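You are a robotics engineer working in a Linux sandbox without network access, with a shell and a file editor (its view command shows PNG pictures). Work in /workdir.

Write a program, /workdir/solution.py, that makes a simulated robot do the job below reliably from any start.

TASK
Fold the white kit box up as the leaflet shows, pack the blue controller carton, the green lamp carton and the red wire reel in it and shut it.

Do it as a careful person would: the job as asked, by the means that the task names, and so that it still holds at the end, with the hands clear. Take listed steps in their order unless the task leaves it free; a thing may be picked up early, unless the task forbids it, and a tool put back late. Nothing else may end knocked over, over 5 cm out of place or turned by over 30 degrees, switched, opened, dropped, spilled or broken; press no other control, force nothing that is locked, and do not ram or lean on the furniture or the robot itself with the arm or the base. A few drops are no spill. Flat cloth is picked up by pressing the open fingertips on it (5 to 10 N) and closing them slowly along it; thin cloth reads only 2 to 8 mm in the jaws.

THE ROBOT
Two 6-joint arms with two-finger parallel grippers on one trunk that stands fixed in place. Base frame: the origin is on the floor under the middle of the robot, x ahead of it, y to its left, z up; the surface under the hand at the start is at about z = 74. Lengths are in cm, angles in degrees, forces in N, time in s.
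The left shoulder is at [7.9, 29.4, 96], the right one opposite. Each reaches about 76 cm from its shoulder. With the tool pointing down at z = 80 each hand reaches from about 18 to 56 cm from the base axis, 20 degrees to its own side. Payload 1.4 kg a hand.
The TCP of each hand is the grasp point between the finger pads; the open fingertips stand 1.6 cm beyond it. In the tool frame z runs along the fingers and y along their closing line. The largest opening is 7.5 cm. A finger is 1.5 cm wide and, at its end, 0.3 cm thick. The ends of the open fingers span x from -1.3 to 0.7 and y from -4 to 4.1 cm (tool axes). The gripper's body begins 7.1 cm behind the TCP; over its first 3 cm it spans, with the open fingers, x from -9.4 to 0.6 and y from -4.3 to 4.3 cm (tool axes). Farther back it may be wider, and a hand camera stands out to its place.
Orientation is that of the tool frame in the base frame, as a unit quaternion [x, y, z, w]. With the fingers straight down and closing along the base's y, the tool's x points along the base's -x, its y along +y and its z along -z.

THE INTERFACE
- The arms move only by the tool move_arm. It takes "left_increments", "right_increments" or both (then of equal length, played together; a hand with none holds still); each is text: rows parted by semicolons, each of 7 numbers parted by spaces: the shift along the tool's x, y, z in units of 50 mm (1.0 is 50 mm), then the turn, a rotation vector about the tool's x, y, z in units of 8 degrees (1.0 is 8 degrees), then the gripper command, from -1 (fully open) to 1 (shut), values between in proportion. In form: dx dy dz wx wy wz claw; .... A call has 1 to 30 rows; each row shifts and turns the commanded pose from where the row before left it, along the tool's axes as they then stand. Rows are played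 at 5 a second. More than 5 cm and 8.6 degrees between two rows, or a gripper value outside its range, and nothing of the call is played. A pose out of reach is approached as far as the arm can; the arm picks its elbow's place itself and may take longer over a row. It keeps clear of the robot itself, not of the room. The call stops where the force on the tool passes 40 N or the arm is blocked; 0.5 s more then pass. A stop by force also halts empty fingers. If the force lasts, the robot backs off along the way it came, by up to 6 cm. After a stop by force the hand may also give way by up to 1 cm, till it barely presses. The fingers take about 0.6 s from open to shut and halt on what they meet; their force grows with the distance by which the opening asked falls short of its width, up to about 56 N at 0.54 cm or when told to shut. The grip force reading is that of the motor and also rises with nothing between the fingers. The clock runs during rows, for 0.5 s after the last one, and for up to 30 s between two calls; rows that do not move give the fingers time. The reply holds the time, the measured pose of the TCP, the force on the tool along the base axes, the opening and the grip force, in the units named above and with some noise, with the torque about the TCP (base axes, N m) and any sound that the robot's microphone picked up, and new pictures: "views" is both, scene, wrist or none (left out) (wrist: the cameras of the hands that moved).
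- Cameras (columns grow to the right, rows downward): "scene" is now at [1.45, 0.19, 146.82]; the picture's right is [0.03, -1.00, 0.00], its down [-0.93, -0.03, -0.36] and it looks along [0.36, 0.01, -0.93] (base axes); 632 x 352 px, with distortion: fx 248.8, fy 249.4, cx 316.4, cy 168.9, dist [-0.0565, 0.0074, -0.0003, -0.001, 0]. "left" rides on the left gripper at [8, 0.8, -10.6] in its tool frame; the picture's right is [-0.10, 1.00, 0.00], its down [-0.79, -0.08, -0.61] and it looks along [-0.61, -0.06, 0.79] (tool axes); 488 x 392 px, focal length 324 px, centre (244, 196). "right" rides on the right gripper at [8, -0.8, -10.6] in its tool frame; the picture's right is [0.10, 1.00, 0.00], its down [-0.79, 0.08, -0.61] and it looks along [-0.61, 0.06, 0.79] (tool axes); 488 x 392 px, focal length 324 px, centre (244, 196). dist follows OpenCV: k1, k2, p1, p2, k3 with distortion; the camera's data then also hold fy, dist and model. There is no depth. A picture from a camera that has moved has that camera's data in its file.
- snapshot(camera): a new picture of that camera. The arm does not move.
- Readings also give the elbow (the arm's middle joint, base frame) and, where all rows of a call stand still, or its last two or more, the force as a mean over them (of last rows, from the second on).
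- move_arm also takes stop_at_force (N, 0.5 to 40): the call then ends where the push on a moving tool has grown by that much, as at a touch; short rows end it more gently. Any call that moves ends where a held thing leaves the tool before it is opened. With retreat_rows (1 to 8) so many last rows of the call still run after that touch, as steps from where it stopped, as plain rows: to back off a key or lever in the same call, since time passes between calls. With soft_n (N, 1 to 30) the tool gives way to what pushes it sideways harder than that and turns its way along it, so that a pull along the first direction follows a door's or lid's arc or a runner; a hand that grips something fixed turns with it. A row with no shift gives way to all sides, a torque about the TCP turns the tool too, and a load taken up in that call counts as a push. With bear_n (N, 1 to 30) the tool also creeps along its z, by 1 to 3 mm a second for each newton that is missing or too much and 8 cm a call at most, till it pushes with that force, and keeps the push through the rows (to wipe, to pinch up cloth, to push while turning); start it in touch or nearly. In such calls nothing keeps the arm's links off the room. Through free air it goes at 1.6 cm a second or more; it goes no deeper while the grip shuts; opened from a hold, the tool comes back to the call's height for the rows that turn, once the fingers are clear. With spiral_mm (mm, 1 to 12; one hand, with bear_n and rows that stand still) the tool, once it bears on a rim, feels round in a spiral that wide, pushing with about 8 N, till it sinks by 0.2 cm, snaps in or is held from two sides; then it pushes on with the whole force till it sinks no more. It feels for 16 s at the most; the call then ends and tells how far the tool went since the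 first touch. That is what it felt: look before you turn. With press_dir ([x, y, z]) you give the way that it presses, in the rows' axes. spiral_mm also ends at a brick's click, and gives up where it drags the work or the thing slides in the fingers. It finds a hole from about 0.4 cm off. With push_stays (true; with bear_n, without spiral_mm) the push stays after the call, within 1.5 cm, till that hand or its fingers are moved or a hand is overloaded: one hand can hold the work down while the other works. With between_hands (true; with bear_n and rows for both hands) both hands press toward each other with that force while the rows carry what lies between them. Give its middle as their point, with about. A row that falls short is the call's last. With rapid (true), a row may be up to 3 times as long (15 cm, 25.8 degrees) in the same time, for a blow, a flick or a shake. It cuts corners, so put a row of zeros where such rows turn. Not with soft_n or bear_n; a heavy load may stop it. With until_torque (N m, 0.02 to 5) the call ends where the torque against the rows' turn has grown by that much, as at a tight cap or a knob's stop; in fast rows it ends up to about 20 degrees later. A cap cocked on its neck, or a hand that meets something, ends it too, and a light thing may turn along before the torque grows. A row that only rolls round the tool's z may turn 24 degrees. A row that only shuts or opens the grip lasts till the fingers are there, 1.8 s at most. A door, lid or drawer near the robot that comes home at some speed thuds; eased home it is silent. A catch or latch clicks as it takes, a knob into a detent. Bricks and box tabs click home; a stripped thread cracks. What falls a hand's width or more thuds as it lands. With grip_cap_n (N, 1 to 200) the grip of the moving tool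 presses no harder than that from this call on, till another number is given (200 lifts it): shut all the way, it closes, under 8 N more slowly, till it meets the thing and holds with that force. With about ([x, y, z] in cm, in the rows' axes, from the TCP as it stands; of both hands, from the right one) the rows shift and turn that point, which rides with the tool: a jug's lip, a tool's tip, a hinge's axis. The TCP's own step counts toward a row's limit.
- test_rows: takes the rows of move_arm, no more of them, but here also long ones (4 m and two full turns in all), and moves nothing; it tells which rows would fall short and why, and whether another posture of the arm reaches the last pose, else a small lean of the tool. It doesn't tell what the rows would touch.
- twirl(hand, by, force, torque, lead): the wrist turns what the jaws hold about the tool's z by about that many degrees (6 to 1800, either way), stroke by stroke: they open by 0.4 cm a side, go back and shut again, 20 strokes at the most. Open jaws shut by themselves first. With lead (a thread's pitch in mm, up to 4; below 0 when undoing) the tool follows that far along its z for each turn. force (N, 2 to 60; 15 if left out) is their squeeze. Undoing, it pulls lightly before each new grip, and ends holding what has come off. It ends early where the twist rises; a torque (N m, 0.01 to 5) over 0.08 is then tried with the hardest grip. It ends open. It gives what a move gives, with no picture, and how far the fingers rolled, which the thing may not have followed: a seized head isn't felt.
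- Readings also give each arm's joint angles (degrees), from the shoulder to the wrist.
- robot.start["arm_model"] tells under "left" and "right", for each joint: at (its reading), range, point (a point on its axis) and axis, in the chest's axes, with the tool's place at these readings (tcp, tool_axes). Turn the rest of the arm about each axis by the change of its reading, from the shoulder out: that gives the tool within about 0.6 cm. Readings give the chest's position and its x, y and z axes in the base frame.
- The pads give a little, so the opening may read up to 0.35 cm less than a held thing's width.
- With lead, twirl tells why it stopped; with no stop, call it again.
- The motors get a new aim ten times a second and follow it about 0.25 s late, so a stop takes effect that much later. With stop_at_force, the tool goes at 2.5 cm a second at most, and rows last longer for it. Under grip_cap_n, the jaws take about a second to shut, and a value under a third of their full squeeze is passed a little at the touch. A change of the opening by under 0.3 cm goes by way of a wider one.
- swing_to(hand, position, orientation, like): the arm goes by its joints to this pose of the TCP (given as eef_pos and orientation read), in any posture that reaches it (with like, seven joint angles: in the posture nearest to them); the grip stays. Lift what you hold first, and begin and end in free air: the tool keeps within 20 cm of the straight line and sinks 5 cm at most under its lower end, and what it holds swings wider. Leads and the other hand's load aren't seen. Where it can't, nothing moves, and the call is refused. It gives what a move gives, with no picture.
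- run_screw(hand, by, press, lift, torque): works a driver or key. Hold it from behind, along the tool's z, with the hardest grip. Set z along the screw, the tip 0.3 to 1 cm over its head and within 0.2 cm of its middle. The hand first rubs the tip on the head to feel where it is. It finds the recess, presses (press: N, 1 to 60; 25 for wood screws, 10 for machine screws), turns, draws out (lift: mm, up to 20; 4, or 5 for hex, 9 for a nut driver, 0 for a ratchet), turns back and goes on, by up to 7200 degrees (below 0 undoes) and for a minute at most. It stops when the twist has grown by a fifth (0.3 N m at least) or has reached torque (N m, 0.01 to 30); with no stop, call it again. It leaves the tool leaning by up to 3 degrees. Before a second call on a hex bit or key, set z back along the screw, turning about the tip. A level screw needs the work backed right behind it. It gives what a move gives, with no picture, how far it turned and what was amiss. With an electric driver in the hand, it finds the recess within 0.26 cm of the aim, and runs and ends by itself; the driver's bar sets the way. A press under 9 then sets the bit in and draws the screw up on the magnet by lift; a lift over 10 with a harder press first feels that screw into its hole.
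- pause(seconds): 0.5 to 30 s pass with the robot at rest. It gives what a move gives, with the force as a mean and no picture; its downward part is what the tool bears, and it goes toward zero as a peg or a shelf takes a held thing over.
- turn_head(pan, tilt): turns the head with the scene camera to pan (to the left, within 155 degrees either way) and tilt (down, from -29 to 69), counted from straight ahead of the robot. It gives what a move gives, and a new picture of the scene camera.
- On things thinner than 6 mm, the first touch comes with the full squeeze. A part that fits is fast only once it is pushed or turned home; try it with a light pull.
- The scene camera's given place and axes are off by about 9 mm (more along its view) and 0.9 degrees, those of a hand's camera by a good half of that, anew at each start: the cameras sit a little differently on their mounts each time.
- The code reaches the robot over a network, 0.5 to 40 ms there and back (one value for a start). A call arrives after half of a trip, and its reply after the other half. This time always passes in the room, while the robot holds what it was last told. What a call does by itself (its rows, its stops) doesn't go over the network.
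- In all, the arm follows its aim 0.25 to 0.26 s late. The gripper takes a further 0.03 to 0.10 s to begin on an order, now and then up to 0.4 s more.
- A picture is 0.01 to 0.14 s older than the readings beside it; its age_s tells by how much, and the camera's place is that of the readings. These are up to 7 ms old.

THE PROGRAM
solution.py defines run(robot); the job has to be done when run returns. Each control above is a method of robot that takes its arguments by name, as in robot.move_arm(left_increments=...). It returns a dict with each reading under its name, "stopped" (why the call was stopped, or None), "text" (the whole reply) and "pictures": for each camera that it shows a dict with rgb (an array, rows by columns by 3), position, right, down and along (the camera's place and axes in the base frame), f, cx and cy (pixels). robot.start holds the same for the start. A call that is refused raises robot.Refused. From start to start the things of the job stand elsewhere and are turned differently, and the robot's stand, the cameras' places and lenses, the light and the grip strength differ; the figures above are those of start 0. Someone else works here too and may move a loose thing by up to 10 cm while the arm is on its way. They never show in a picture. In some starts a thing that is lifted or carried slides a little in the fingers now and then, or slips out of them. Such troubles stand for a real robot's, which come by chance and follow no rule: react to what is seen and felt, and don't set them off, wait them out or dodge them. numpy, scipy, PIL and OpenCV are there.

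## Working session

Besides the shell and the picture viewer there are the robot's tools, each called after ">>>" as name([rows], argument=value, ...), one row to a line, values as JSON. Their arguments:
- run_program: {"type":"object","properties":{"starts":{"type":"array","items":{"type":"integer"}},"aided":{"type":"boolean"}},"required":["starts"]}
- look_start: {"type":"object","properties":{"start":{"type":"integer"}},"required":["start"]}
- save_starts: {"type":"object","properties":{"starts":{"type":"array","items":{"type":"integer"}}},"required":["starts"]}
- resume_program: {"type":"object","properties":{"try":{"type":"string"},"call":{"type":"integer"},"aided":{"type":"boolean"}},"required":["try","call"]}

Start 0 reads:
clock: 0.0
left_eef_pos: [33.78, 20.6, 95.38]
left_orientation: [0.004, 1.0, -0.002, 0.003]
left_ft_force: [-0.5, 0.6, -0.1]
left_torque: [0.01, 0.0, 0.02]
left_width: 7.51
left_grasp_force: 0.1
left_joint angles: [16.3, 13.7, 0.0, 95.1, 70.8, 89.9, 15.9]
left_elbow: [13.9, 27.71, 121.6]
right_eef_pos: [34.13, -50.5, 95.46]
right_orientation: [0.004, 1.0, -0.005, 0.002]
right_ft_force: [0.4, -0.9, 0.4]
right_torque: [-0.04, 0.01, 0.0]
right_width: 7.51
right_grasp_force: 0.1
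right_joint angles: [-32.1, 24.8, 0.0, 80.0, 74.7, 90.4, -31.6]
right_elbow: [17.09, -36.9, 119.99]
chest position: [-0.0, 0.0, 96.0]
chest axes: [[1.0, 0.0, 0.0], [0.0, 1.0, 0.0], [0.0, 0.0, 1.0]]
head pan, tilt: [1.8, 68.8]
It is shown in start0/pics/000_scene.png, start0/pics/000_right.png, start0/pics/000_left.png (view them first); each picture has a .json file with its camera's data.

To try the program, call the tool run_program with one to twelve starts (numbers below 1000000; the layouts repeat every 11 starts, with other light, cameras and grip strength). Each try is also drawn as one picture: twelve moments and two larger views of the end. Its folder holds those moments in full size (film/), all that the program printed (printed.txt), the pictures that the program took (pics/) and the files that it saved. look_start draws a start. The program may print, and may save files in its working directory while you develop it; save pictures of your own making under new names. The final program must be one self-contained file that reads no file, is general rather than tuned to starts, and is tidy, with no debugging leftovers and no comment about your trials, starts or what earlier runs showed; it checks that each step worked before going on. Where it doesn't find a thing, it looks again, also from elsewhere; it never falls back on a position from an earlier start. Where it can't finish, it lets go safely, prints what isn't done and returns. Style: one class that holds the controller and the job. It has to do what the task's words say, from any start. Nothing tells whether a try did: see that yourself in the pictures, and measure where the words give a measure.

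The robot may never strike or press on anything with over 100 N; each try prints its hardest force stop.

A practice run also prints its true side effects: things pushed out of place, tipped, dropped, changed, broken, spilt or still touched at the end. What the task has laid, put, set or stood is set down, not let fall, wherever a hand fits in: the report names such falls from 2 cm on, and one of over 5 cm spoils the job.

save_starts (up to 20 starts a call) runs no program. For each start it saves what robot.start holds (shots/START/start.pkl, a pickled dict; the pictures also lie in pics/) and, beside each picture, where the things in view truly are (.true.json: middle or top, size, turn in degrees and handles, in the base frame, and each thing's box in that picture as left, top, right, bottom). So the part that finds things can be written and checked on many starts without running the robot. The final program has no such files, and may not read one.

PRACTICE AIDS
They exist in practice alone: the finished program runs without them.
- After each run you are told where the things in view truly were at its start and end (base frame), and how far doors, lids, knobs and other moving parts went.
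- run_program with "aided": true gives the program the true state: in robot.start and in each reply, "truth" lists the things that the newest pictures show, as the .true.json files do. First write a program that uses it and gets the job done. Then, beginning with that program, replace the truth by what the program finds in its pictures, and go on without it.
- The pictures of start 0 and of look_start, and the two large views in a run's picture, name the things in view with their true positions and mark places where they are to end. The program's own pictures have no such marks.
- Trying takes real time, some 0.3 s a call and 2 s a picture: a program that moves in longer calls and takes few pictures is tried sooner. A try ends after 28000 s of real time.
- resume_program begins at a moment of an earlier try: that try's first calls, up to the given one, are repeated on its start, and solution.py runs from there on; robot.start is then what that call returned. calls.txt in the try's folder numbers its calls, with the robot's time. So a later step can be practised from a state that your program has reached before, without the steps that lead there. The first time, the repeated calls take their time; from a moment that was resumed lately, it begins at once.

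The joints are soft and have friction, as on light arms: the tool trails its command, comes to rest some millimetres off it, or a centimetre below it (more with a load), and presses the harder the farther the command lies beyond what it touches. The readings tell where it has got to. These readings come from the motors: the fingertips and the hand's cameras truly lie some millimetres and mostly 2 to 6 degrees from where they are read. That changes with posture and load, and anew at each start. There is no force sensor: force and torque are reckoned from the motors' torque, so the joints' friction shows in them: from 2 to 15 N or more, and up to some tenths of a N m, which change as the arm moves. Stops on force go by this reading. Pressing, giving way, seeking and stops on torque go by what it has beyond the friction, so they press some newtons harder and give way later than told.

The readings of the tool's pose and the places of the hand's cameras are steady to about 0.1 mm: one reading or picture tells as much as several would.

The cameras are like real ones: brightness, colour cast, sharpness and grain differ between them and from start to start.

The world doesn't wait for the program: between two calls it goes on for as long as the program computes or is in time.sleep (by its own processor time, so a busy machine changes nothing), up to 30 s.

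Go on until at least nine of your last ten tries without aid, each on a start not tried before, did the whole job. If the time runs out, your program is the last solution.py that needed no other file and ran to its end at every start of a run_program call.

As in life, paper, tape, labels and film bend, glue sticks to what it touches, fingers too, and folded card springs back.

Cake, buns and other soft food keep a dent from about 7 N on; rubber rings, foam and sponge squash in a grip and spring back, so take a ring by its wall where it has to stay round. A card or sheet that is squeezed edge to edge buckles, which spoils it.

```bash
cd /workdir; ls -laR . | head -50; cat start0/pics/*.json; nproc; free -g; python3 -V
```

```text
.:
total 16
drwxr-xr-x  4 agent agent 4096 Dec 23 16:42 .
drwxr-xr-x 22 root  root  4096 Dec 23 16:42 ..
drwxr-xr-x  2 agent agent 4096 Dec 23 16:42 pics
drwxr-xr-x  3 agent agent 4096 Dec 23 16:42 start0

./pics:
total 8
drwxr-xr-x 2 agent agent 4096 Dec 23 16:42 .
drwxr-xr-x 4 agent agent 4096 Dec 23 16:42 ..

./start0:
total 12
drwxr-xr-x 3 agent agent 4096 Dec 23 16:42 .
drwxr-xr-x 4 agent agent 4096 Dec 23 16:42 ..
drwxr-xr-x 2 agent agent 4096 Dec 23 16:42 pics

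./start0/pics:
total 776
drwxr-xr-x 2 agent agent   4096 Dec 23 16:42 .
drwxr-xr-x 3 agent agent   4096 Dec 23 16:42 ..
-rw-r--r-- 1 agent agent    198 Jan  1  1970 000_left.json
-rw-r--r-- 1 agent agent 261626 Jan  1  1970 000_left.png
-rw-r--r-- 1 agent agent    196 Jan  1  1970 000_right.json
-rw-r--r-- 1 agent agent 190759 Jan  1  1970 000_right.png
-rw-r--r-- 1 agent agent    272 Jan  1  1970 000_scene.json
-rw-r--r-- 1 agent agent 316914 Jan  1  1970 000_scene.png
{"position": [25.78, 21.45, 105.93], "right": [0.1041, 0.9945, -0.0035], "down": [0.7827, -0.0798, 0.6173], "along": [0.6135, -0.0671, -0.7868], "f": 323.8, "cx": 244.0, "cy": 196.0, "age_s": 0.021}{"position": [26.29, -51.05, 106.05], "right": [-0.0901, 0.9959, -0.0103], "down": [0.785, 0.0773, 0.6147], "along": [0.613, 0.0473, -0.7887], "f": 323.8, "cx": 244.0, "cy": 196.0, "age_s": 0.033}{"position": [1.45, 0.19, 146.82], "right": [0.0312, -0.9995, 0.0], "down": [-0.9316, -0.0291, -0.3624], "along": [0.3622, 0.0113, -0.932], "f": 248.8, "cx": 316.4, "cy": 168.9, "fy": 249.4, "dist": [-0.0565, 0.0074, -0.0003, -0.001, 0], "model": "radial", "age_s": 0.033}2
               total        used        free      shared  buff/cache   available
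Mem:               3           0           3           0           0           3
Swap:              0           0           0
Python 3.13.15
```

View /workdir/start0/pics/000_scene.png

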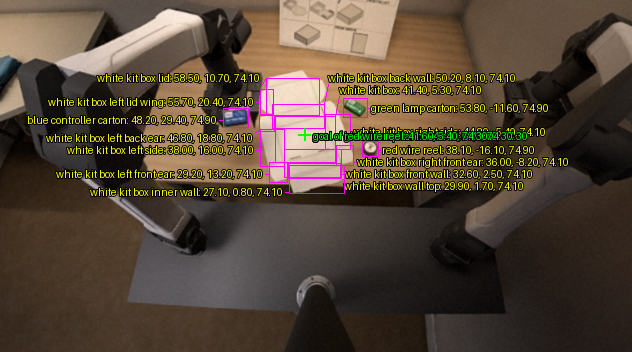

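View /workdir/start0/pics/000_left.png

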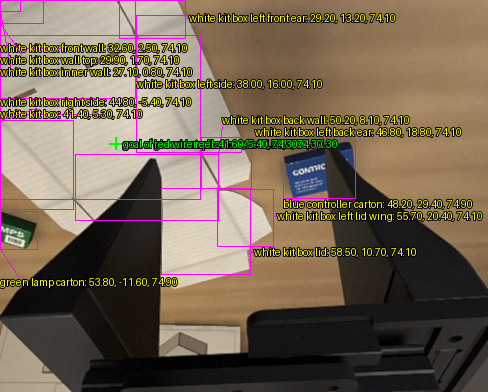

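View /workdir/start0/pics/000_right.png

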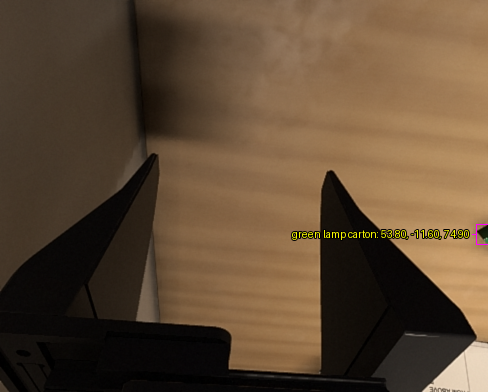

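>>> save_starts(starts=[0,1,2,3,4,5,6,7,8,9,10])

```text
shots/0: start.pkl, pics/000_scene.true.json, pics/000_right.true.json, pics/000_left.true.json
shots/1: start.pkl, pics/000_scene.true.json, pics/000_right.true.json, pics/000_left.true.json
shots/2: start.pkl, pics/000_scene.true.json, pics/000_right.true.json, pics/000_left.true.json
shots/3: start.pkl, pics/000_scene.true.json, pics/000_right.true.json, pics/000_left.true.json
shots/4: start.pkl, pics/000_scene.true.json, pics/000_right.true.json, pics/000_left.true.json
shots/5: start.pkl, pics/000_scene.true.json, pics/000_right.true.json, pics/000_left.true.json
shots/6: start.pkl, pics/000_scene.true.json, pics/000_right.true.json, pics/000_left.true.json
shots/7: start.pkl, pics/000_scene.true.json, pics/000_right.true.json, pics/000_left.true.json
shots/8: start.pkl, pics/000_scene.true.json, pics/000_right.true.json, pics/000_left.true.json
shots/9: start.pkl, pics/000_scene.true.json, pics/000_right.true.json, pics/000_left.true.json
shots/10: start.pkl, pics/000_scene.true.json, pics/000_right.true.json, pics/000_left.true.json
```

```bash
cd /workdir; ls -R shots/0; cat shots/0/pics/000_scene.true.json; python3 -c "
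import pickle
d=pickle.load(open('shots/0/start.pkl','rb'))
for k,v in d.items():
    if k=='pictures':
        for c,p in v.items(): print(c,{a:(b if a!='rgb' else b.shape) for a,b in p.items()})
    else: print(k,':',v)
"; pip list 2>/dev/null
```

```text
shots/0:
pics
start.pkl

shots/0/pics:
000_left.json
000_left.png
000_left.true.json
000_right.json
000_right.png
000_right.true.json
000_scene.json
000_scene.png
000_scene.true.json
{"time_s": 0.0, "things": [{"name": "white kit box", "centre": [41.4, 5.3, 74.1], "size": [17.3, 13.3, 0.3], "yaw": -72.0, "tilt": 0, "foot_top_z": [74.0, 74.3], "box": [275, 116, 335, 162]}, {"name": "blue controller carton", "centre": [48.2, 29.4, 74.9], "size": [7.6, 5.2, 1.8], "yaw": 101.0, "tilt": 0, "foot_top_z": [74.0, 75.8], "box": [223, 108, 248, 127]}, {"name": "white kit box inside", "top": [41.6, 5.4, 74.3], "size": [14.6, 9.6], "yaw": -72.0}, {"name": "green lamp carton", "centre": [53.8, -11.6, 74.9], "size": [7.0, 3.8, 1.8], "yaw": 55.0, "tilt": 0, "foot_top_z": [74.0, 75.8], "box": [343, 98, 367, 117]}, {"name": "red wire reel", "centre": [38.1, -16.1, 74.9], "size": [4.8, 4.8, 1.8], "yaw": -119.0, "tilt": 0, "foot_top_z": [74.0, 75.8], "box": [362, 141, 378, 156]}, {"name": "white kit box left side", "centre": [38.0, 16.0, 74.1], "moves": "turns", "axis": [0.95, 0.3, 0.0], "pivot": [38.8, 13.6, 74.1], "now": -0.0, "shut_open": [90.0, 0.0], "box": [260, 129, 284, 166]}, {"name": "white kit box left front ear", "centre": [29.2, 13.2, 74.1], "handles": [[27.4, 11.6, 74.1]], "moves": "turns", "axis": [-0.3, 0.95, 0.0], "pivot": [32.0, 14.2, 74.1], "now": -0.0, "shut_open": [90.0, 0.0], "box": [269, 162, 287, 182]}, {"name": "white kit box left back ear", "centre": [46.8, 18.8, 74.1], "handles": [[49.2, 18.4, 74.1]], "moves":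 "turns", "axis": [0.3, -0.95, 0.0], "pivot": [44.0, 18.0, 74.1], "now": 0.0, "shut_open": [90.0, 0.0], "box": [259, 115, 274, 131]}, {"name": "white kit box front wall", "centre": [32.6, 2.5, 74.1], "moves": "turns", "axis": [-0.3, 0.95, 0.0], "pivot": [35.1, 3.3, 74.1], "now": -0.0, "shut_open": [90.0, 0.0], "box": [284, 149, 341, 177]}, {"name": "white kit box wall top", "centre": [29.9, 1.7, 74.1], "moves": "turns", "axis": [-0.3, 0.95, 0.0], "pivot": [30.2, 1.8, 74.1], "now": -0.0, "shut_open": [90.0, 0.0], "box": [288, 163, 340, 178]}, {"name": "white kit box back wall", "centre": [50.2, 8.1, 74.1], "moves": "turns", "axis": [0.3, -0.95, 0.0], "pivot": [47.8, 7.3, 74.1], "now": -0.0, "shut_open": [90.0, 0.0], "box": [272, 104, 324, 128]}, {"name": "white kit box inner wall", "centre": [27.1, 0.8, 74.1], "handles": [[25.5, 0.3, 74.1]], "moves": "turns", "axis": [-0.3, 0.95, 0.0], "pivot": [29.5, 1.6, 74.1], "now": -0.0, "shut_open": [90.0, 0.0], "box": [289, 165, 344, 193]}, {"name": "white kit box left lid wing", "centre": [55.7, 20.4, 74.1], "handles": [[56.4, 22.3, 74.1]], "moves": "turns", "axis": [0.95, 0.3, 0.0], "pivot": [56.0, 18.5, 74.1], "now": 0.0, "shut_open": [90.0, 0.0], "box": [260, 89, 273, 114]}, {"name": "white kit box lid", "centre": [58.5, 10.7, 74.1], "moves": "turns", "axis": [0.3, -0.95, 0.0], "pivot": [52.6, 8.8, 74.1], "now": -0.0, "shut_open": [90.0, 0.0], "box": [266, 78, 319, 115]}, {"name": "white kit box right side", "centre": [44.8, -5.4, 74.1], "moves": "turns", "axis": [-0.95, -0.3, 0.0], "pivot": [44.0, -2.9, 74.1], "now": -0.0, "shut_open": [90.0, 0.0], "box": [325, 114, 350, 149]}, {"name": "white kit box right front ear", "centre": [36.0, -8.2, 74.1], "handles": [[33.7, -8.4, 74.1]], "moves": "turns", "axis": [-0.3, 0.95, 0.0], "pivot":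 [38.8, -7.3, 74.1], "now": -0.0, "shut_open": [90.0, 0.0], "box": [336, 145, 353, 165]}]}stopped : None
text : clock: 0.0
left_eef_pos: [33.78, 20.6, 95.38]
left_orientation: [0.004, 1.0, -0.002, 0.003]
left_ft_force: [-0.5, 0.6, -0.1]
left_torque: [0.01, 0.0, 0.02]
left_width: 7.51
left_grasp_force: 0.1
left_joint angles: [16.3, 13.7, 0.0, 95.1, 70.8, 89.9, 15.9]
left_elbow: [13.9, 27.71, 121.6]
right_eef_pos: [34.13, -50.5, 95.46]
right_orientation: [0.004, 1.0, -0.005, 0.002]
right_ft_force: [0.4, -0.9, 0.4]
right_torque: [-0.04, 0.01, 0.0]
right_width: 7.51
right_grasp_force: 0.1
right_joint angles: [-32.1, 24.8, 0.0, 80.0, 74.7, 90.4, -31.6]
right_elbow: [17.09, -36.9, 119.99]
chest position: [-0.0, 0.0, 96.0]
chest axes: [[1.0, 0.0, 0.0], [0.0, 1.0, 0.0], [0.0, 0.0, 1.0]]
head pan, tilt: [1.8, 68.8]
clock : 0.0
left_eef_pos : [33.78, 20.6, 95.38]
left_orientation : [0.004, 1.0, -0.002, 0.003]
left_ft_force : [-0.5, 0.6, -0.1]
left_torque : [0.01, 0.0, 0.02]
left_width : 7.51
left_grasp_force : 0.1
left_joint angles : [16.3, 13.7, 0.0, 95.1, 70.8, 89.9, 15.9]
left_elbow : [13.9, 27.71, 121.6]
right_eef_pos : [34.13, -50.5, 95.46]
right_orientation : [0.004, 1.0, -0.005, 0.002]
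right_ft_force : [0.4, -0.9, 0.4]
right_torque : [-0.04, 0.01, 0.0]
right_width : 7.51
right_grasp_force : 0.1
right_joint angles : [-32.1, 24.8, 0.0, 80.0, 74.7, 90.4, -31.6]
right_elbow : [17.09, -36.9, 119.99]
chest position : [-0.0, 0.0, 96.0]
chest axes : [[1.0, 0.0, 0.0], [0.0, 1.0, 0.0], [0.0, 0.0, 1.0]]
head pan, tilt : [1.8, 68.8]
scene {'position': array([  1.45,   0.19, 146.82]), 'right': array([ 0.0312, -0.9995,  0.    ]), 'down': array([-0.9316, -0.0291, -0.3624]), 'along': array([ 0.3622,  0.0113, -0.932 ]), 'f': 248.8, 'cx': 316.4, 'cy': 168.9, 'fy': 249.4, 'dist': array([-0.0565,  0.0074, -0.0003, -0.001 ,  0.    ]), 'model': 'radial', 'age_s': 0.033, 'rgb': (352, 632, 3)}
right {'position': array([ 26.29, -51.05, 106.05]), 'right': array([-0.0901,  0.9959, -0.0103]), 'down': array([0.785 , 0.0773, 0.6147]), 'along': array([ 0.613 ,  0.0473, -0.7887]), 'f': 323.8, 'cx': 244.0, 'cy': 196.0, 'age_s': 0.033, 'rgb': (392, 488, 3)}
left {'position': array([ 25.78,  21.45, 105.93]), 'right': array([ 0.1041,  0.9945, -0.0035]), 'down': array([ 0.7827, -0.0798,  0.6173]), 'along': array([ 0.6135, -0.0671, -0.7868]), 'f': 323.8, 'cx': 244.0, 'cy': 196.0, 'age_s': 0.021, 'rgb': (392, 488, 3)}
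arm_model : {'left': {'at': [16.3, 13.72, 0.0, 95.09, 70.82, 89.86, 15.86], 'range': [[-148.0, 173.0], [-88.0, 118.0], [0.0, 0.0], [2.0, 175.0], [-88.0, 88.0], [2.0, 178.0], [-118.0, 118.0]], 'point': [[6.0, 30.0, -4.09], [7.92, 29.44, 0.0], [7.92, 29.44, 0.0], [13.93, 27.68, 25.65], [38.05, 20.62, 23.42], [41.88, 19.51, 16.05], [38.11, 20.6, 12.49]], 'axis': [[0.0, 0.0, -1.0], [0.2807, 0.9598, 0.0], [0.0, 0.0, 0.0], [0.2807, 0.9598, 0.0], [0.2807, 0.9598, 0.0], [0.9598, -0.2807, 0.0063], [-0.0054, 0.0041, 1.0]], 'slides': [False, False, False, False, False, False, False], 'tcp': [33.78, 20.58, -0.63], 'tool_axes': [[-1.0, 0.0077, -0.0054], [0.0078, 1.0, -0.0041], [0.0054, -0.0041, -1.0]]}, 'right': {'at': [-32.11, 24.8, 0.0, 79.98, 74.75, 90.36, -31.62], 'range': [[-148.0, 173.0], [-88.0, 118.0], [0.0, 0.0], [2.0, 175.0], [-88.0, 88.0], [2.0, 178.0], [-118.0, 118.0]], 'point': [[6.0, -30.0, -4.09], [7.7, -31.06, 0.0], [7.7, -31.06, 0.0], [17.08, -36.95, 23.96], [38.44, -50.35, 23.51], [41.83, -52.49, 16.15], [38.5, -50.42, 12.59]], 'axis': [[0.0, 0.0, 1.0], [0.5315, 0.8471, 0.0], [0.0, 0.0, 0.0], [0.5315, 0.8471, 0.0], [0.5315, 0.8471, 0.0], [-0.847, 0.5315, -0.0081], [0.0035, -0.0097, -0.9999]], 'slides': [False, False, False, False, False, False, False], 'tcp': [34.15, -50.51, -0.53], 'tool_axes': [[-1.0, 0.0085, -0.0036], [0.0085, 0.9999, -0.0097], [0.0035, -0.0097, -0.9999]]}}
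```

```bash
cd /workdir; mkdir -p tmp; python3 -c "
import cv2, numpy as np
im=cv2.imread('shots/0/pics/000_scene.png')
cv2.imwrite('tmp/a.png',cv2.resize(im[0:220,190:440],None,fx=5,fy=5,interpolation=cv2.INTER_CUBIC))
ims=[cv2.imread(f'shots/{i}/pics/000_scene.png') for i in range(11)]
ims.append(ims[0]*0)
cv2.imwrite('tmp/b.png',np.vstack([np.hstack(ims[i*3:i*3+3]) for i in range(4)]))
"
python3 -c "
import json
for i in range(11):
    d={}
    for c in ['scene','left','right']:
        for t in json.load(open(f'/workdir/shots/{i}/pics/000_{c}.true.json'))['things']: d[t['name']]=t
    print(i)
    for n,t in d.items():
        if 'size' in t: print('   ',n,t.get('centre',t.get('top')),t['size'],t['yaw'])
    print('   ', [n.replace('white kit box ','') for n,t in d.items() if 'size' not in t])
"; python3 -c "import scipy,cv2,numpy,PIL;print(scipy.__version__,cv2.__version__,numpy.__version__)"; python3 -c "import matplotlib" ; python3 -c "import mujoco"
```

```text
0
    white kit box [41.4, 5.3, 74.1] [17.3, 13.3, 0.3] -72.0
    blue controller carton [48.2, 29.4, 74.9] [7.6, 5.2, 1.8] 101.0
    white kit box inside [41.6, 5.4, 74.3] [14.6, 9.6] -72.0
    green lamp carton [53.8, -11.6, 74.9] [7.0, 3.8, 1.8] 55.0
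    red wire reel [38.1, -16.1, 74.9] [4.8, 4.8, 1.8] -119.0
    ['left side', 'left front ear', 'left back ear', 'front wall', 'wall top', 'back wall', 'inner wall', 'left lid wing', 'lid', 'right side', 'right front ear']
1
    white kit box [33.1, 9.7, 74.1] [17.3, 13.3, 0.3] -116.0
    blue controller carton [40.9, 30.3, 74.9] [7.6, 5.2, 1.8] -129.0
    white kit box inside [33.2, 9.6, 74.3] [14.6, 9.6] -116.0
    green lamp carton [27.9, -28.6, 74.9] [7.0, 3.8, 1.8] 153.0
    red wire reel [37.9, -25.2, 74.9] [4.8, 4.8, 1.8] -120.0
    ['front wall', 'wall top', 'right side', 'inner wall', 'right front ear', 'right back ear', 'left front ear', 'left side', 'back wall', 'right lid wing', 'left back ear']
2
    white kit box [37.2, 7.1, 74.1] [17.3, 13.3, 0.3] -94.0
    blue controller carton [22.4, 28.5, 74.9] [7.6, 5.2, 1.8] -149.0
    white kit box inside [37.4, 7.1, 74.3] [14.6, 9.6] -94.0
    green lamp carton [21.4, -28.6, 74.9] [7.0, 3.8, 1.8] -104.0
    red wire reel [54.5, -27.0, 74.9] [4.8, 4.8, 1.8] -81.0
    ['front wall', 'wall top', 'left front ear', 'inner wall', 'right front ear', 'right side', 'left side', 'back wall', 'right back ear', 'left back ear', 'lid']
3
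    white kit box [40.3, 4.3, 74.1] [17.3, 13.3, 0.3] -65.0
    blue controller carton [36.7, 26.3, 74.9] [7.6, 5.2, 1.8] -105.0
    white kit box inside [40.5, 4.4, 74.3] [14.6, 9.6] -65.0
    green lamp carton [39.8, -20.7, 74.9] [7.0, 3.8, 1.8] -94.0
    red wire reel [55.1, -15.4, 74.9] [4.8, 4.8, 1.8] -40.0
    ['right front ear', 'inner wall', 'wall top', 'front wall', 'right side', 'left front ear', 'left side', 'left back ear', 'back wall', 'right back ear', 'left lid wing']
4
    white kit box [42.6, 12.9, 74.1] [17.3, 13.3, 0.3] -117.0
    blue controller carton [47.0, 43.5, 74.9] [7.6, 5.2, 1.8] 15.0
    white kit box inside [42.7, 12.8, 74.3] [14.6, 9.6] -117.0
    green lamp carton [42.5, -18.2, 74.9] [7.0, 3.8, 1.8] -95.0
    red wire reel [56.6, -14.8, 74.9] [4.8, 4.8, 1.8] 71.0
    ['inner wall', 'wall top', 'front wall', 'right front ear', 'left front ear', 'right side', 'left side', 'back wall', 'right back ear', 'left back ear', 'lid']
5
    white kit box [43.0, 6.1, 74.1] [17.3, 13.3, 0.3] -113.0
    blue controller carton [37.4, 38.9, 74.9] [7.6, 5.2, 1.8] 71.0
    white kit box inside [43.1, 6.0, 74.3] [14.6, 9.6] -113.0
    green lamp carton [31.7, -10.3, 74.9] [7.0, 3.8, 1.8] 168.0
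    red wire reel [46.1, -22.6, 74.9] [4.8, 4.8, 1.8] -59.0
    ['right side', 'right front ear', 'inner wall', 'wall top', 'right back ear', 'front wall', 'left front ear', 'left side', 'back wall', 'right lid wing', 'lid']
6
    white kit box [40.4, -2.8, 74.1] [17.3, 13.3, 0.3] -69.0
    blue controller carton [35.5, 17.3, 74.9] [7.6, 5.2, 1.8] 165.0
    white kit box inside [40.6, -2.7, 74.3] [14.6, 9.6] -69.0
    green lamp carton [49.6, -23.9, 74.9] [7.0, 3.8, 1.8] -169.0
    red wire reel [25.4, -31.4, 74.9] [4.8, 4.8, 1.8] -29.0
    ['left front ear', 'left side', 'front wall', 'wall top', 'inner wall', 'right front ear', 'left back ear', 'right side', 'back wall', 'right back ear', 'left lid wing']
7
    white kit box [49.0, -3.1, 74.1] [17.3, 13.3, 0.3] -178.0
    blue controller carton [34.0, 22.0, 74.9] [7.6, 5.2, 1.8] 58.0
    white kit box inside [49.0, -3.2, 74.3] [14.6, 9.6] -178.0
    green lamp carton [30.5, -11.0, 74.9] [7.0, 3.8, 1.8] 61.0
    red wire reel [38.3, -33.2, 74.9] [4.8, 4.8, 1.8] 127.0
    ['right lid wing', 'right back ear', 'lid', 'right side', 'back wall', 'lid flap', 'right front ear', 'left lid wing', 'left back ear', 'wall top', 'inner wall']
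8
    white kit box [45.1, 12.5, 74.1] [17.3, 13.3, 0.3] -46.0
    blue controller carton [22.5, 1.0, 74.9] [7.6, 5.2, 1.8] -106.0
    white kit box inside [45.2, 12.6, 74.3] [14.6, 9.6] -46.0
    green lamp carton [50.6, -18.0, 74.9] [7.0, 3.8, 1.8] 44.0
    red wire reel [32.2, -11.6, 74.9] [4.8, 4.8, 1.8] -117.0
    ['left front ear', 'front wall', 'wall top', 'inner wall', 'left side', 'right front ear', 'left back ear', 'back wall', 'right side', 'right back ear', 'left lid wing']
9
    white kit box [52.8, -9.4, 74.1] [17.3, 13.3, 0.3] -26.0
    blue controller carton [35.3, 11.2, 74.9] [7.6, 5.2, 1.8] 138.0
    white kit box inside [52.9, -9.2, 74.3] [14.6, 9.6] -26.0
    green lamp carton [34.2, 0.1, 74.9] [7.0, 3.8, 1.8] 168.0
    red wire reel [30.2, -31.0, 74.9] [4.8, 4.8, 1.8] 76.0
    ['left front ear', 'inner wall', 'wall top', 'front wall', 'left side', 'right front ear', 'left back ear', 'right side', 'back wall', 'right back ear', 'left lid wing']
10
    white kit box [41.7, -10.6, 74.1] [17.3, 13.3, 0.3] -49.0
    blue controller carton [23.9, 26.0, 74.9] [7.6, 5.2, 1.8] -136.0
    white kit box inside [41.8, -10.5, 74.3] [14.6, 9.6] -49.0
    green lamp carton [31.6, -44.0, 74.9] [7.0, 3.8, 1.8] -171.0
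    red wire reel [43.5, -38.0, 74.9] [4.8, 4.8, 1.8] -107.0
    ['left side', 'left front ear', 'left back ear', 'front wall', 'wall top', 'back wall', 'left lid wing', 'inner wall', 'lid', 'right side', 'right front ear']
1.16.1 4.12.0 2.3.5Traceback (most recent call last):
  File "<string>", line 1, in <module>
    import matplotlib
ModuleNotFoundError: No module named 'matplotlib'
```

View /workdir/tmp/a.png

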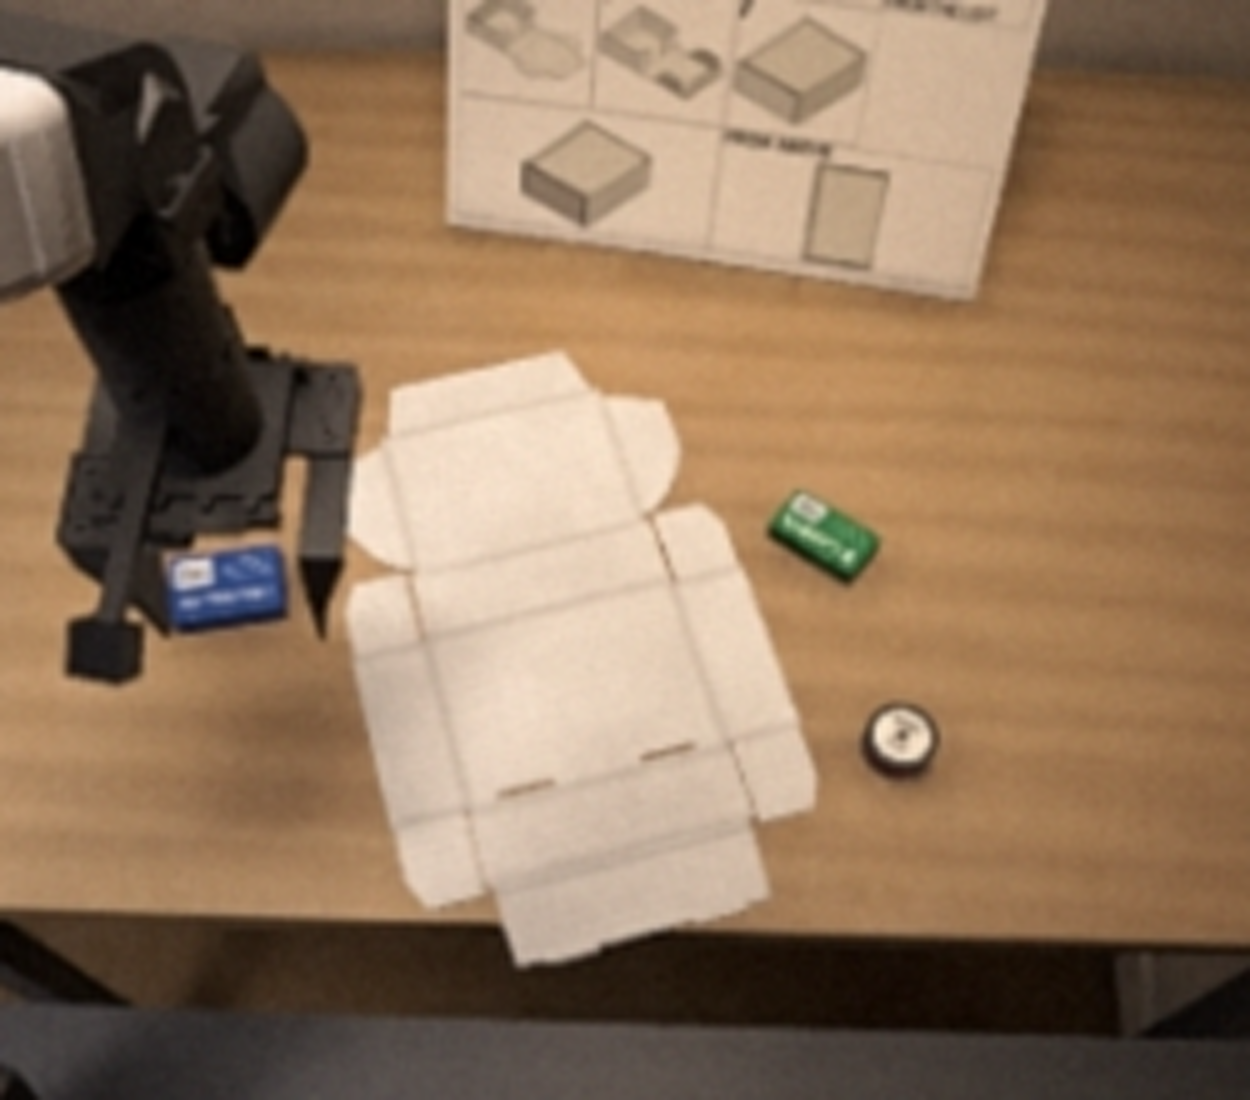

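View /workdir/tmp/b.png

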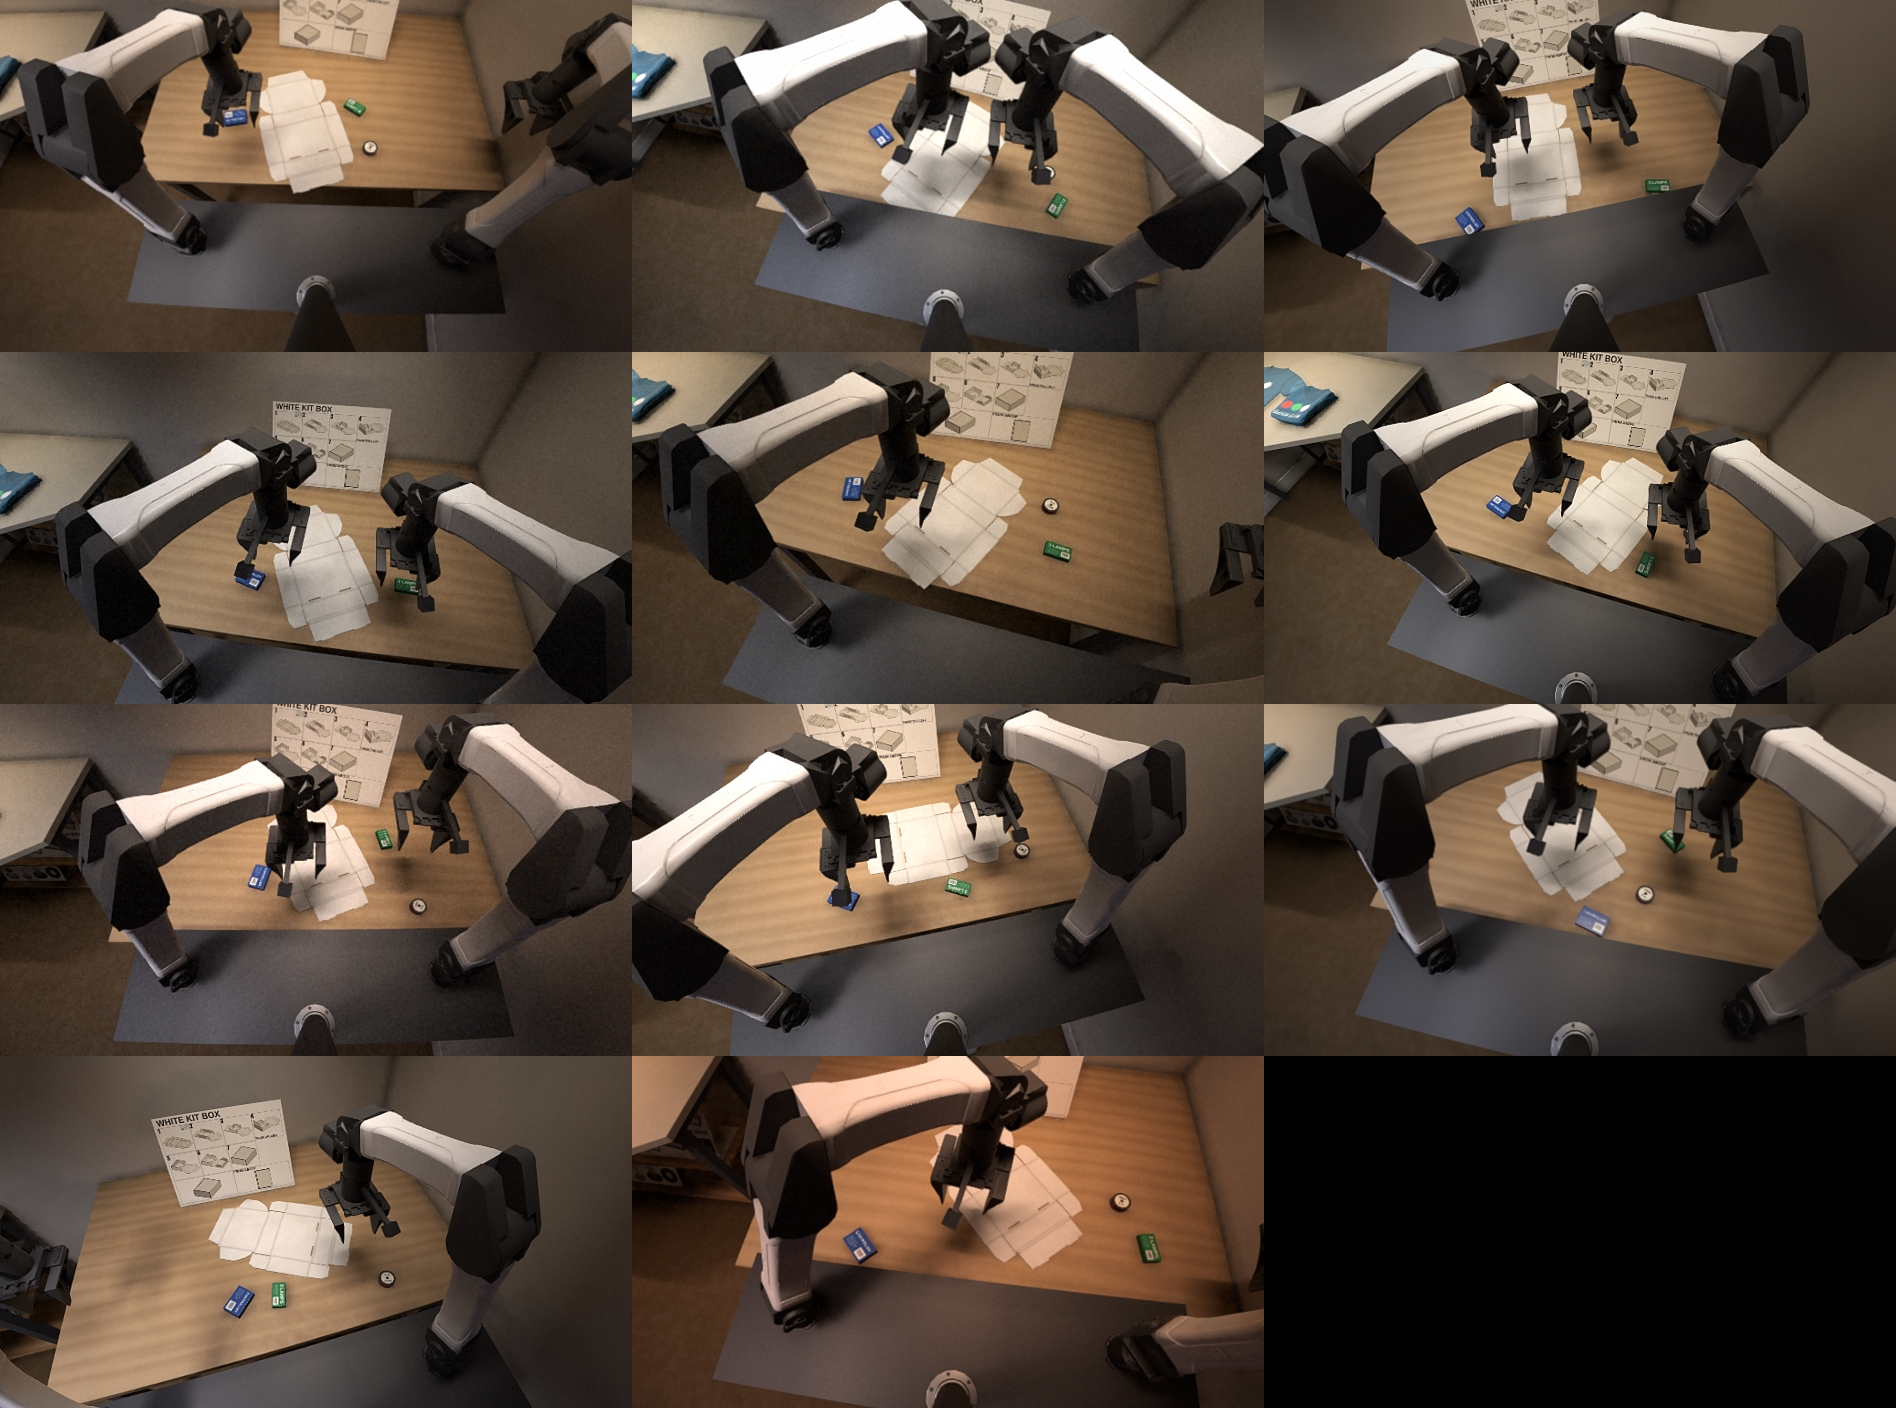

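```bash
cd /workdir; python3 -c "import mujoco; print(mujoco.__version__)"; python3 -c "
import importlib.metadata as m
print(sorted((d.name,d.version) for d in m.distributions()))"; which gcc g++ cc; python3 -c "
import json,pickle
import numpy as np
for i in range(11):
    d={}
    for c in ['scene','left','right']:
        for t in json.load(open(f'/workdir/shots/{i}/pics/000_{c}.true.json'))['things']: d[t['name']]=t
    b=d['white kit box']; c=np.array(b['centre']); 
    ax=None
    a=np.radians(b['yaw']); R=np.array([[np.cos(a),-np.sin(a),0],[np.sin(a),np.cos(a),0],[0,0,1]])
    if i in (0,7,3):
      for n,t in d.items():
        if 'pivot' in t: print(i,n, np.round(R.T@(t['centre']-c),2), 'piv',np.round(R.T@(t['pivot']-c),2),'ax',np.round(R.T@t['axis'],2), 'h',[np.round(R.T@(h-c),2) for h in t.get('handles',[])], t['shut_open'])
    s=pickle.load(open(f'/workdir/shots/{i}/start.pkl','rb'))
    print(i,s['left_eef_pos'],s['right_eef_pos'],s['head pan, tilt'],s['pictures']['scene']['position'],s['pictures']['scene']['f'],s['pictures']['left']['f'],s['chest position'])
"
```

```text
3.10.0
[('PyOpenGL', '3.1.10'), ('absl-py', '2.2.2'), ('etils', '1.12.0'), ('fsspec', '2024.12.0'), ('glfw', '2.10.0'), ('importlib_resources', '6.4.4'), ('mujoco', '3.10.0'), ('numpy', '2.3.5'), ('opencv-python-headless', '4.12.0.88'), ('pillow', '12.3.0'), ('scipy', '1.16.1'), ('typing_extensions', '4.15.0'), ('zipp', '3.21.0')]
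0 white kit box left side [-11.23   0.07   0.  ] piv [-8.7   0.09  0.  ] ax [0.01 1.   0.  ] h [] [90.0, 0.0]
0 white kit box left front ear [-11.28  -9.16   0.  ] piv [-11.37  -6.19   0.  ] ax [-1.    0.01  0.  ] h [array([-10.32, -11.37,   0.  ])] [90.0, 0.0]
0 white kit box left back ear [-11.17   9.31   0.  ] piv [-11.27   6.4    0.  ] ax [ 1.   -0.01  0.  ] h [array([-10.05,  11.47,   0.  ])] [90.0, 0.0]
0 white kit box front wall [-0.06 -9.23  0.  ] piv [-0.04 -6.61  0.  ] ax [-1.    0.01  0.  ] h [] [90.0, 0.0]
0 white kit box wall top [ -0.13 -12.05   0.  ] piv [ -0.13 -11.73   0.  ] ax [-1.    0.01  0.  ] h [] [90.0, 0.0]
0 white kit box back wall [0.06 9.23 0.  ] piv [0.08 6.7  0.  ] ax [ 1.   -0.01  0.  ] h [] [90.0, 0.0]
0 white kit box inner wall [ -0.14 -14.99   0.  ] piv [ -0.16 -12.46   0.  ] ax [-1.    0.01  0.  ] h [array([ -0.16, -16.67,   0.  ])] [90.0, 0.0]
0 white kit box left lid wing [-9.94 18.27  0.  ] piv [-8.04 17.96  0.  ] ax [0.01 1.   0.  ] h [array([-11.53,  19.52,   0.  ])] [90.0, 0.0]
0 white kit box lid [ 0.15 17.93  0.  ] piv [ 0.13 11.73  0.  ] ax [ 1.   -0.01  0.  ] h [] [90.0, 0.0]
0 white kit box right side [11.23 -0.07  0.  ] piv [ 8.6  -0.06  0.  ] ax [-0.01 -1.    0.  ] h [] [90.0, 0.0]
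0 white kit box right front ear [11.17 -9.31  0.  ] piv [11.18 -6.37  0.  ] ax [-1.    0.01  0.  ] h [array([ 10.65, -11.56,   0.  ])] [90.0, 0.0]
0 [33.78, 20.6, 95.38] [34.13, -50.5, 95.46] [1.8, 68.8] [  1.45   0.19 146.82] 248.8 323.8 [-0.0, 0.0, 96.0]
1 [25.69, 9.15, 101.89] [26.19, -7.7, 101.03] [11.4, 66.5] [  1.68   1.27 147.08] 247.8 323.8 [-0.0, 0.0, 96.0]
2 [31.35, 10.99, 95.36] [30.68, -13.2, 95.28] [-12.2, 66.0] [  1.72  -1.38 147.12] 247.1 323.8 [-0.01, -0.0, 95.99]
3 white kit box right front ear [11.12 -9.27  0.  ] piv [11.27 -6.36  0.  ] ax [-1.  0.  0.] h [array([ 10.74, -11.52,   0.  ])] [90.0, 0.0]
3 white kit box inner wall [ -0.09 -14.86   0.  ] piv [ -0.06 -12.44   0.  ] ax [-1.  0.  0.] h [array([ -0.04, -16.64,   0.  ])] [90.0, 0.0]
3 white kit box wall top [ -0.03 -12.12   0.  ] piv [ -0.04 -11.68   0.  ] ax [-1.  0.  0.] h [] [90.0, 0.0]
3 white kit box front wall [-0.06 -9.13  0.  ] piv [ 0.   -6.62  0.  ] ax [-1.  0.  0.] h [] [90.0, 0.0]
3 white kit box right side [11.23 -0.05  0.  ] piv [8.63 0.06 0.  ] ax [-0. -1.  0.] h [] [90.0, 0.0]
3 white kit box left front ear [-11.25  -9.21   0.  ] piv [-11.28  -6.21   0.  ] ax [-1.  0.  0.] h [array([-10.2 , -11.46,   0.  ])] [90.0, 0.0]
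3 white kit box left side [-11.23   0.05   0.  ] piv [-8.68  0.08  0.  ] ax [0. 1. 0.] h [] [90.0, 0.0]
3 white kit box left back ear [-11.12   9.27   0.  ] piv [-11.23   6.45   0.  ] ax [ 1. -0.  0.] h [array([-10.11,  11.45,   0.  ])] [90.0, 0.0]
3 white kit box back wall [0.02 9.26 0.  ] piv [0.04 6.71 0.  ] ax [ 1. -0.  0.] h [] [90.0, 0.0]
3 white kit box right back ear [11.25  9.21  0.  ] piv [11.33  6.3   0.  ] ax [ 1. -0.  0.] h [array([10.83, 11.39,  0.  ])] [90.0, 0.0]
3 white kit box left lid wing [-9.99 18.34  0.  ] piv [-8.14 18.03  0.  ] ax [0. 1. 0.] h [array([-11.63,  19.55,   0.  ])] [90.0, 0.0]
3 [30.34, 14.4, 100.94] [30.63, -13.36, 95.37] [6.5, 52.3] [  3.61   0.93 148.9 ] 268.3 323.8 [-0.0, 0.01, 95.99]
4 [28.39, 17.82, 99.62] [28.49, -42.32, 100.58] [15.2, 60.3] [  2.41   1.9  147.81] 302.4 323.8 [-0.0, 0.0, 96.01]
5 [28.8, 17.26, 99.02] [31.68, -11.0, 95.4] [16.5, 61.9] [  2.16   2.01 147.62] 264.5 323.8 [-0.0, 0.01, 96.0]
6 [27.07, 3.75, 95.31] [31.95, -23.33, 99.07] [-0.8, 65.0] [ 2.0100e+00 -9.0000e-02  1.4724e+02] 251.6 323.8 [0.01, 0.02, 96.0]
7 white kit box right lid wing [10.24 18.15  0.  ] piv [ 8.33 17.82  0.  ] ax [-0. -1.  0.] h [array([11.78, 19.3 ,  0.  ])] [90.0, 0.0]
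7 white kit box right back ear [11.22  9.11  0.  ] piv [11.32  6.21  0.  ] ax [ 1. -0.  0.] h [array([10.8 , 11.23,  0.  ])] [90.0, 0.0]
7 white kit box lid [ 0.13 17.91  0.  ] piv [1.000e-02 1.171e+01 0.000e+00] ax [ 1. -0.  0.] h [] [90.0, 0.0]
7 white kit box right side [11.2  -0.09  0.  ] piv [ 8.6 -0.1  0. ] ax [-0. -1.  0.] h [] [90.0, 0.0]
7 white kit box back wall [0.02 9.2  0.  ] piv [0.03 6.6  0.  ] ax [ 1. -0.  0.] h [] [90.0, 0.0]
7 white kit box lid flap [ 0.21 26.11  0.  ] piv [ 0.14 24.01  0.  ] ax [ 1. -0.  0.] h [array([ 0.16, 27.51,  0.  ])] [90.0, 0.0]
7 white kit box right front ear [11.08 -9.39  0.  ] piv [11.18 -6.39  0.  ] ax [-1.  0.  0.] h [array([ 10.6 , -11.58,   0.  ])] [90.0, 0.0]
7 white kit box left lid wing [-9.97 18.26  0.  ] piv [-8.08 17.99  0.  ] ax [0. 1. 0.] h [array([-11.63,  19.52,   0.  ])] [90.0, 0.0]
7 white kit box left back ear [-11.19   9.2    0.  ] piv [-11.28   6.4    0.  ] ax [ 1. -0.  0.] h [array([-10.11,  11.46,   0.  ])] [90.0, 0.0]
7 white kit box wall top [ -0.12 -12.1    0.  ] piv [ -0.11 -11.8    0.  ] ax [-1.  0.  0.] h [] [90.0, 0.0]
7 white kit box inner wall [ -0.12 -15.     0.  ] piv [ -0.14 -12.5    0.  ] ax [-1.  0.  0.] h [array([ -0.18, -16.7 ,   0.  ])] [90.0, 0.0]
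7 [25.88, 8.83, 100.08] [34.61, -19.1, 95.36] [-13.0, 64.2] [  1.95  -1.51 147.34] 270.1 323.8 [-0.01, -0.01, 96.0]
8 [31.87, 10.45, 95.37] [35.41, -17.56, 95.42] [9.9, 64.8] [  1.94   1.15 147.26] 278.0 323.8 [0.0, -0.0, 96.02]
9 [36.25, 47.12, 95.29] [33.7, -20.68, 97.83] [-15.7, 54.2] [  3.15  -2.17 148.63] 272.1 323.8 [-0.01, 0.0, 96.02]
10 [27.35, 0.92, 95.41] [18.81, -52.4, 95.36] [7.1, 65.6] [  1.88   0.8  147.17] 310.7 323.8 [-0.02, 0.01, 96.01]which: no gcc in (/usr/local/sbin:/usr/local/bin:/usr/sbin:/usr/bin:/sbin:/bin)
which: no g++ in (/usr/local/sbin:/usr/local/bin:/usr/sbin:/usr/bin:/sbin:/bin)
which: no cc in (/usr/local/sbin:/usr/local/bin:/usr/sbin:/usr/bin:/sbin:/bin)
```

```bash
cd /workdir; cat > solution.py <<'EOF'
import numpy as np, cv2, os, sys, time
from scipy.spatial.transform import Rotation as Rot

def pose(r, h):
    return np.array(r[h+'_eef_pos'], float), Rot.from_quat(r[h+'_orientation']).as_matrix()

def rows_to(p0,R0,p1,R1,g,step=3.0,ang=7.0):
    rv=Rot.from_matrix(R0.T@R1).as_rotvec()
    n=int(max(1,np.ceil(np.linalg.norm(p1-p0)/step),np.ceil(np.degrees(np.linalg.norm(rv))/ang)))
    rows=[];R=R0
    for i in range(n):
        d=R.T@(p1-p0)/n/5
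        w=np.degrees(rv)/n/8
        rows.append(' '.join('%.5f'%v for v in [*d,*w,g]))
        R=R@Rot.from_rotvec(rv/n).as_matrix()
    return rows
DOWN=np.diag([-1.,1,-1])
def run(robot):
    print(os.getcwd(), os.listdir('.'), sys.path, __file__)
    r=robot.start
    print([k for k in r])
    print([a for a in dir(robot) if not a.startswith('_')])
    r=robot.turn_head(pan=0,tilt=45)
    print(r['text'])
    for tgt,pitch in [([50,0,100],-30),([58,-2,95],-45),([62,-2,98],-45),([62,-8,98],-45),([62,4,98],-45)]:
        p,R=pose(r,'left')
        R1=Rot.from_euler('y',pitch,degrees=True).as_matrix()@DOWN
        rows=rows_to(p,R,np.array(tgt,float),R1,-1)
        t=time.time()
        r=robot.move_arm(left_increments=';'.join(rows),views='both')
        print(time.time()-t, tgt)
        print(r['text'])
    print(robot.test_rows(left_increments='0 0 -1 0 0 0 -1'))
EOF
```

```text
(no output)
```

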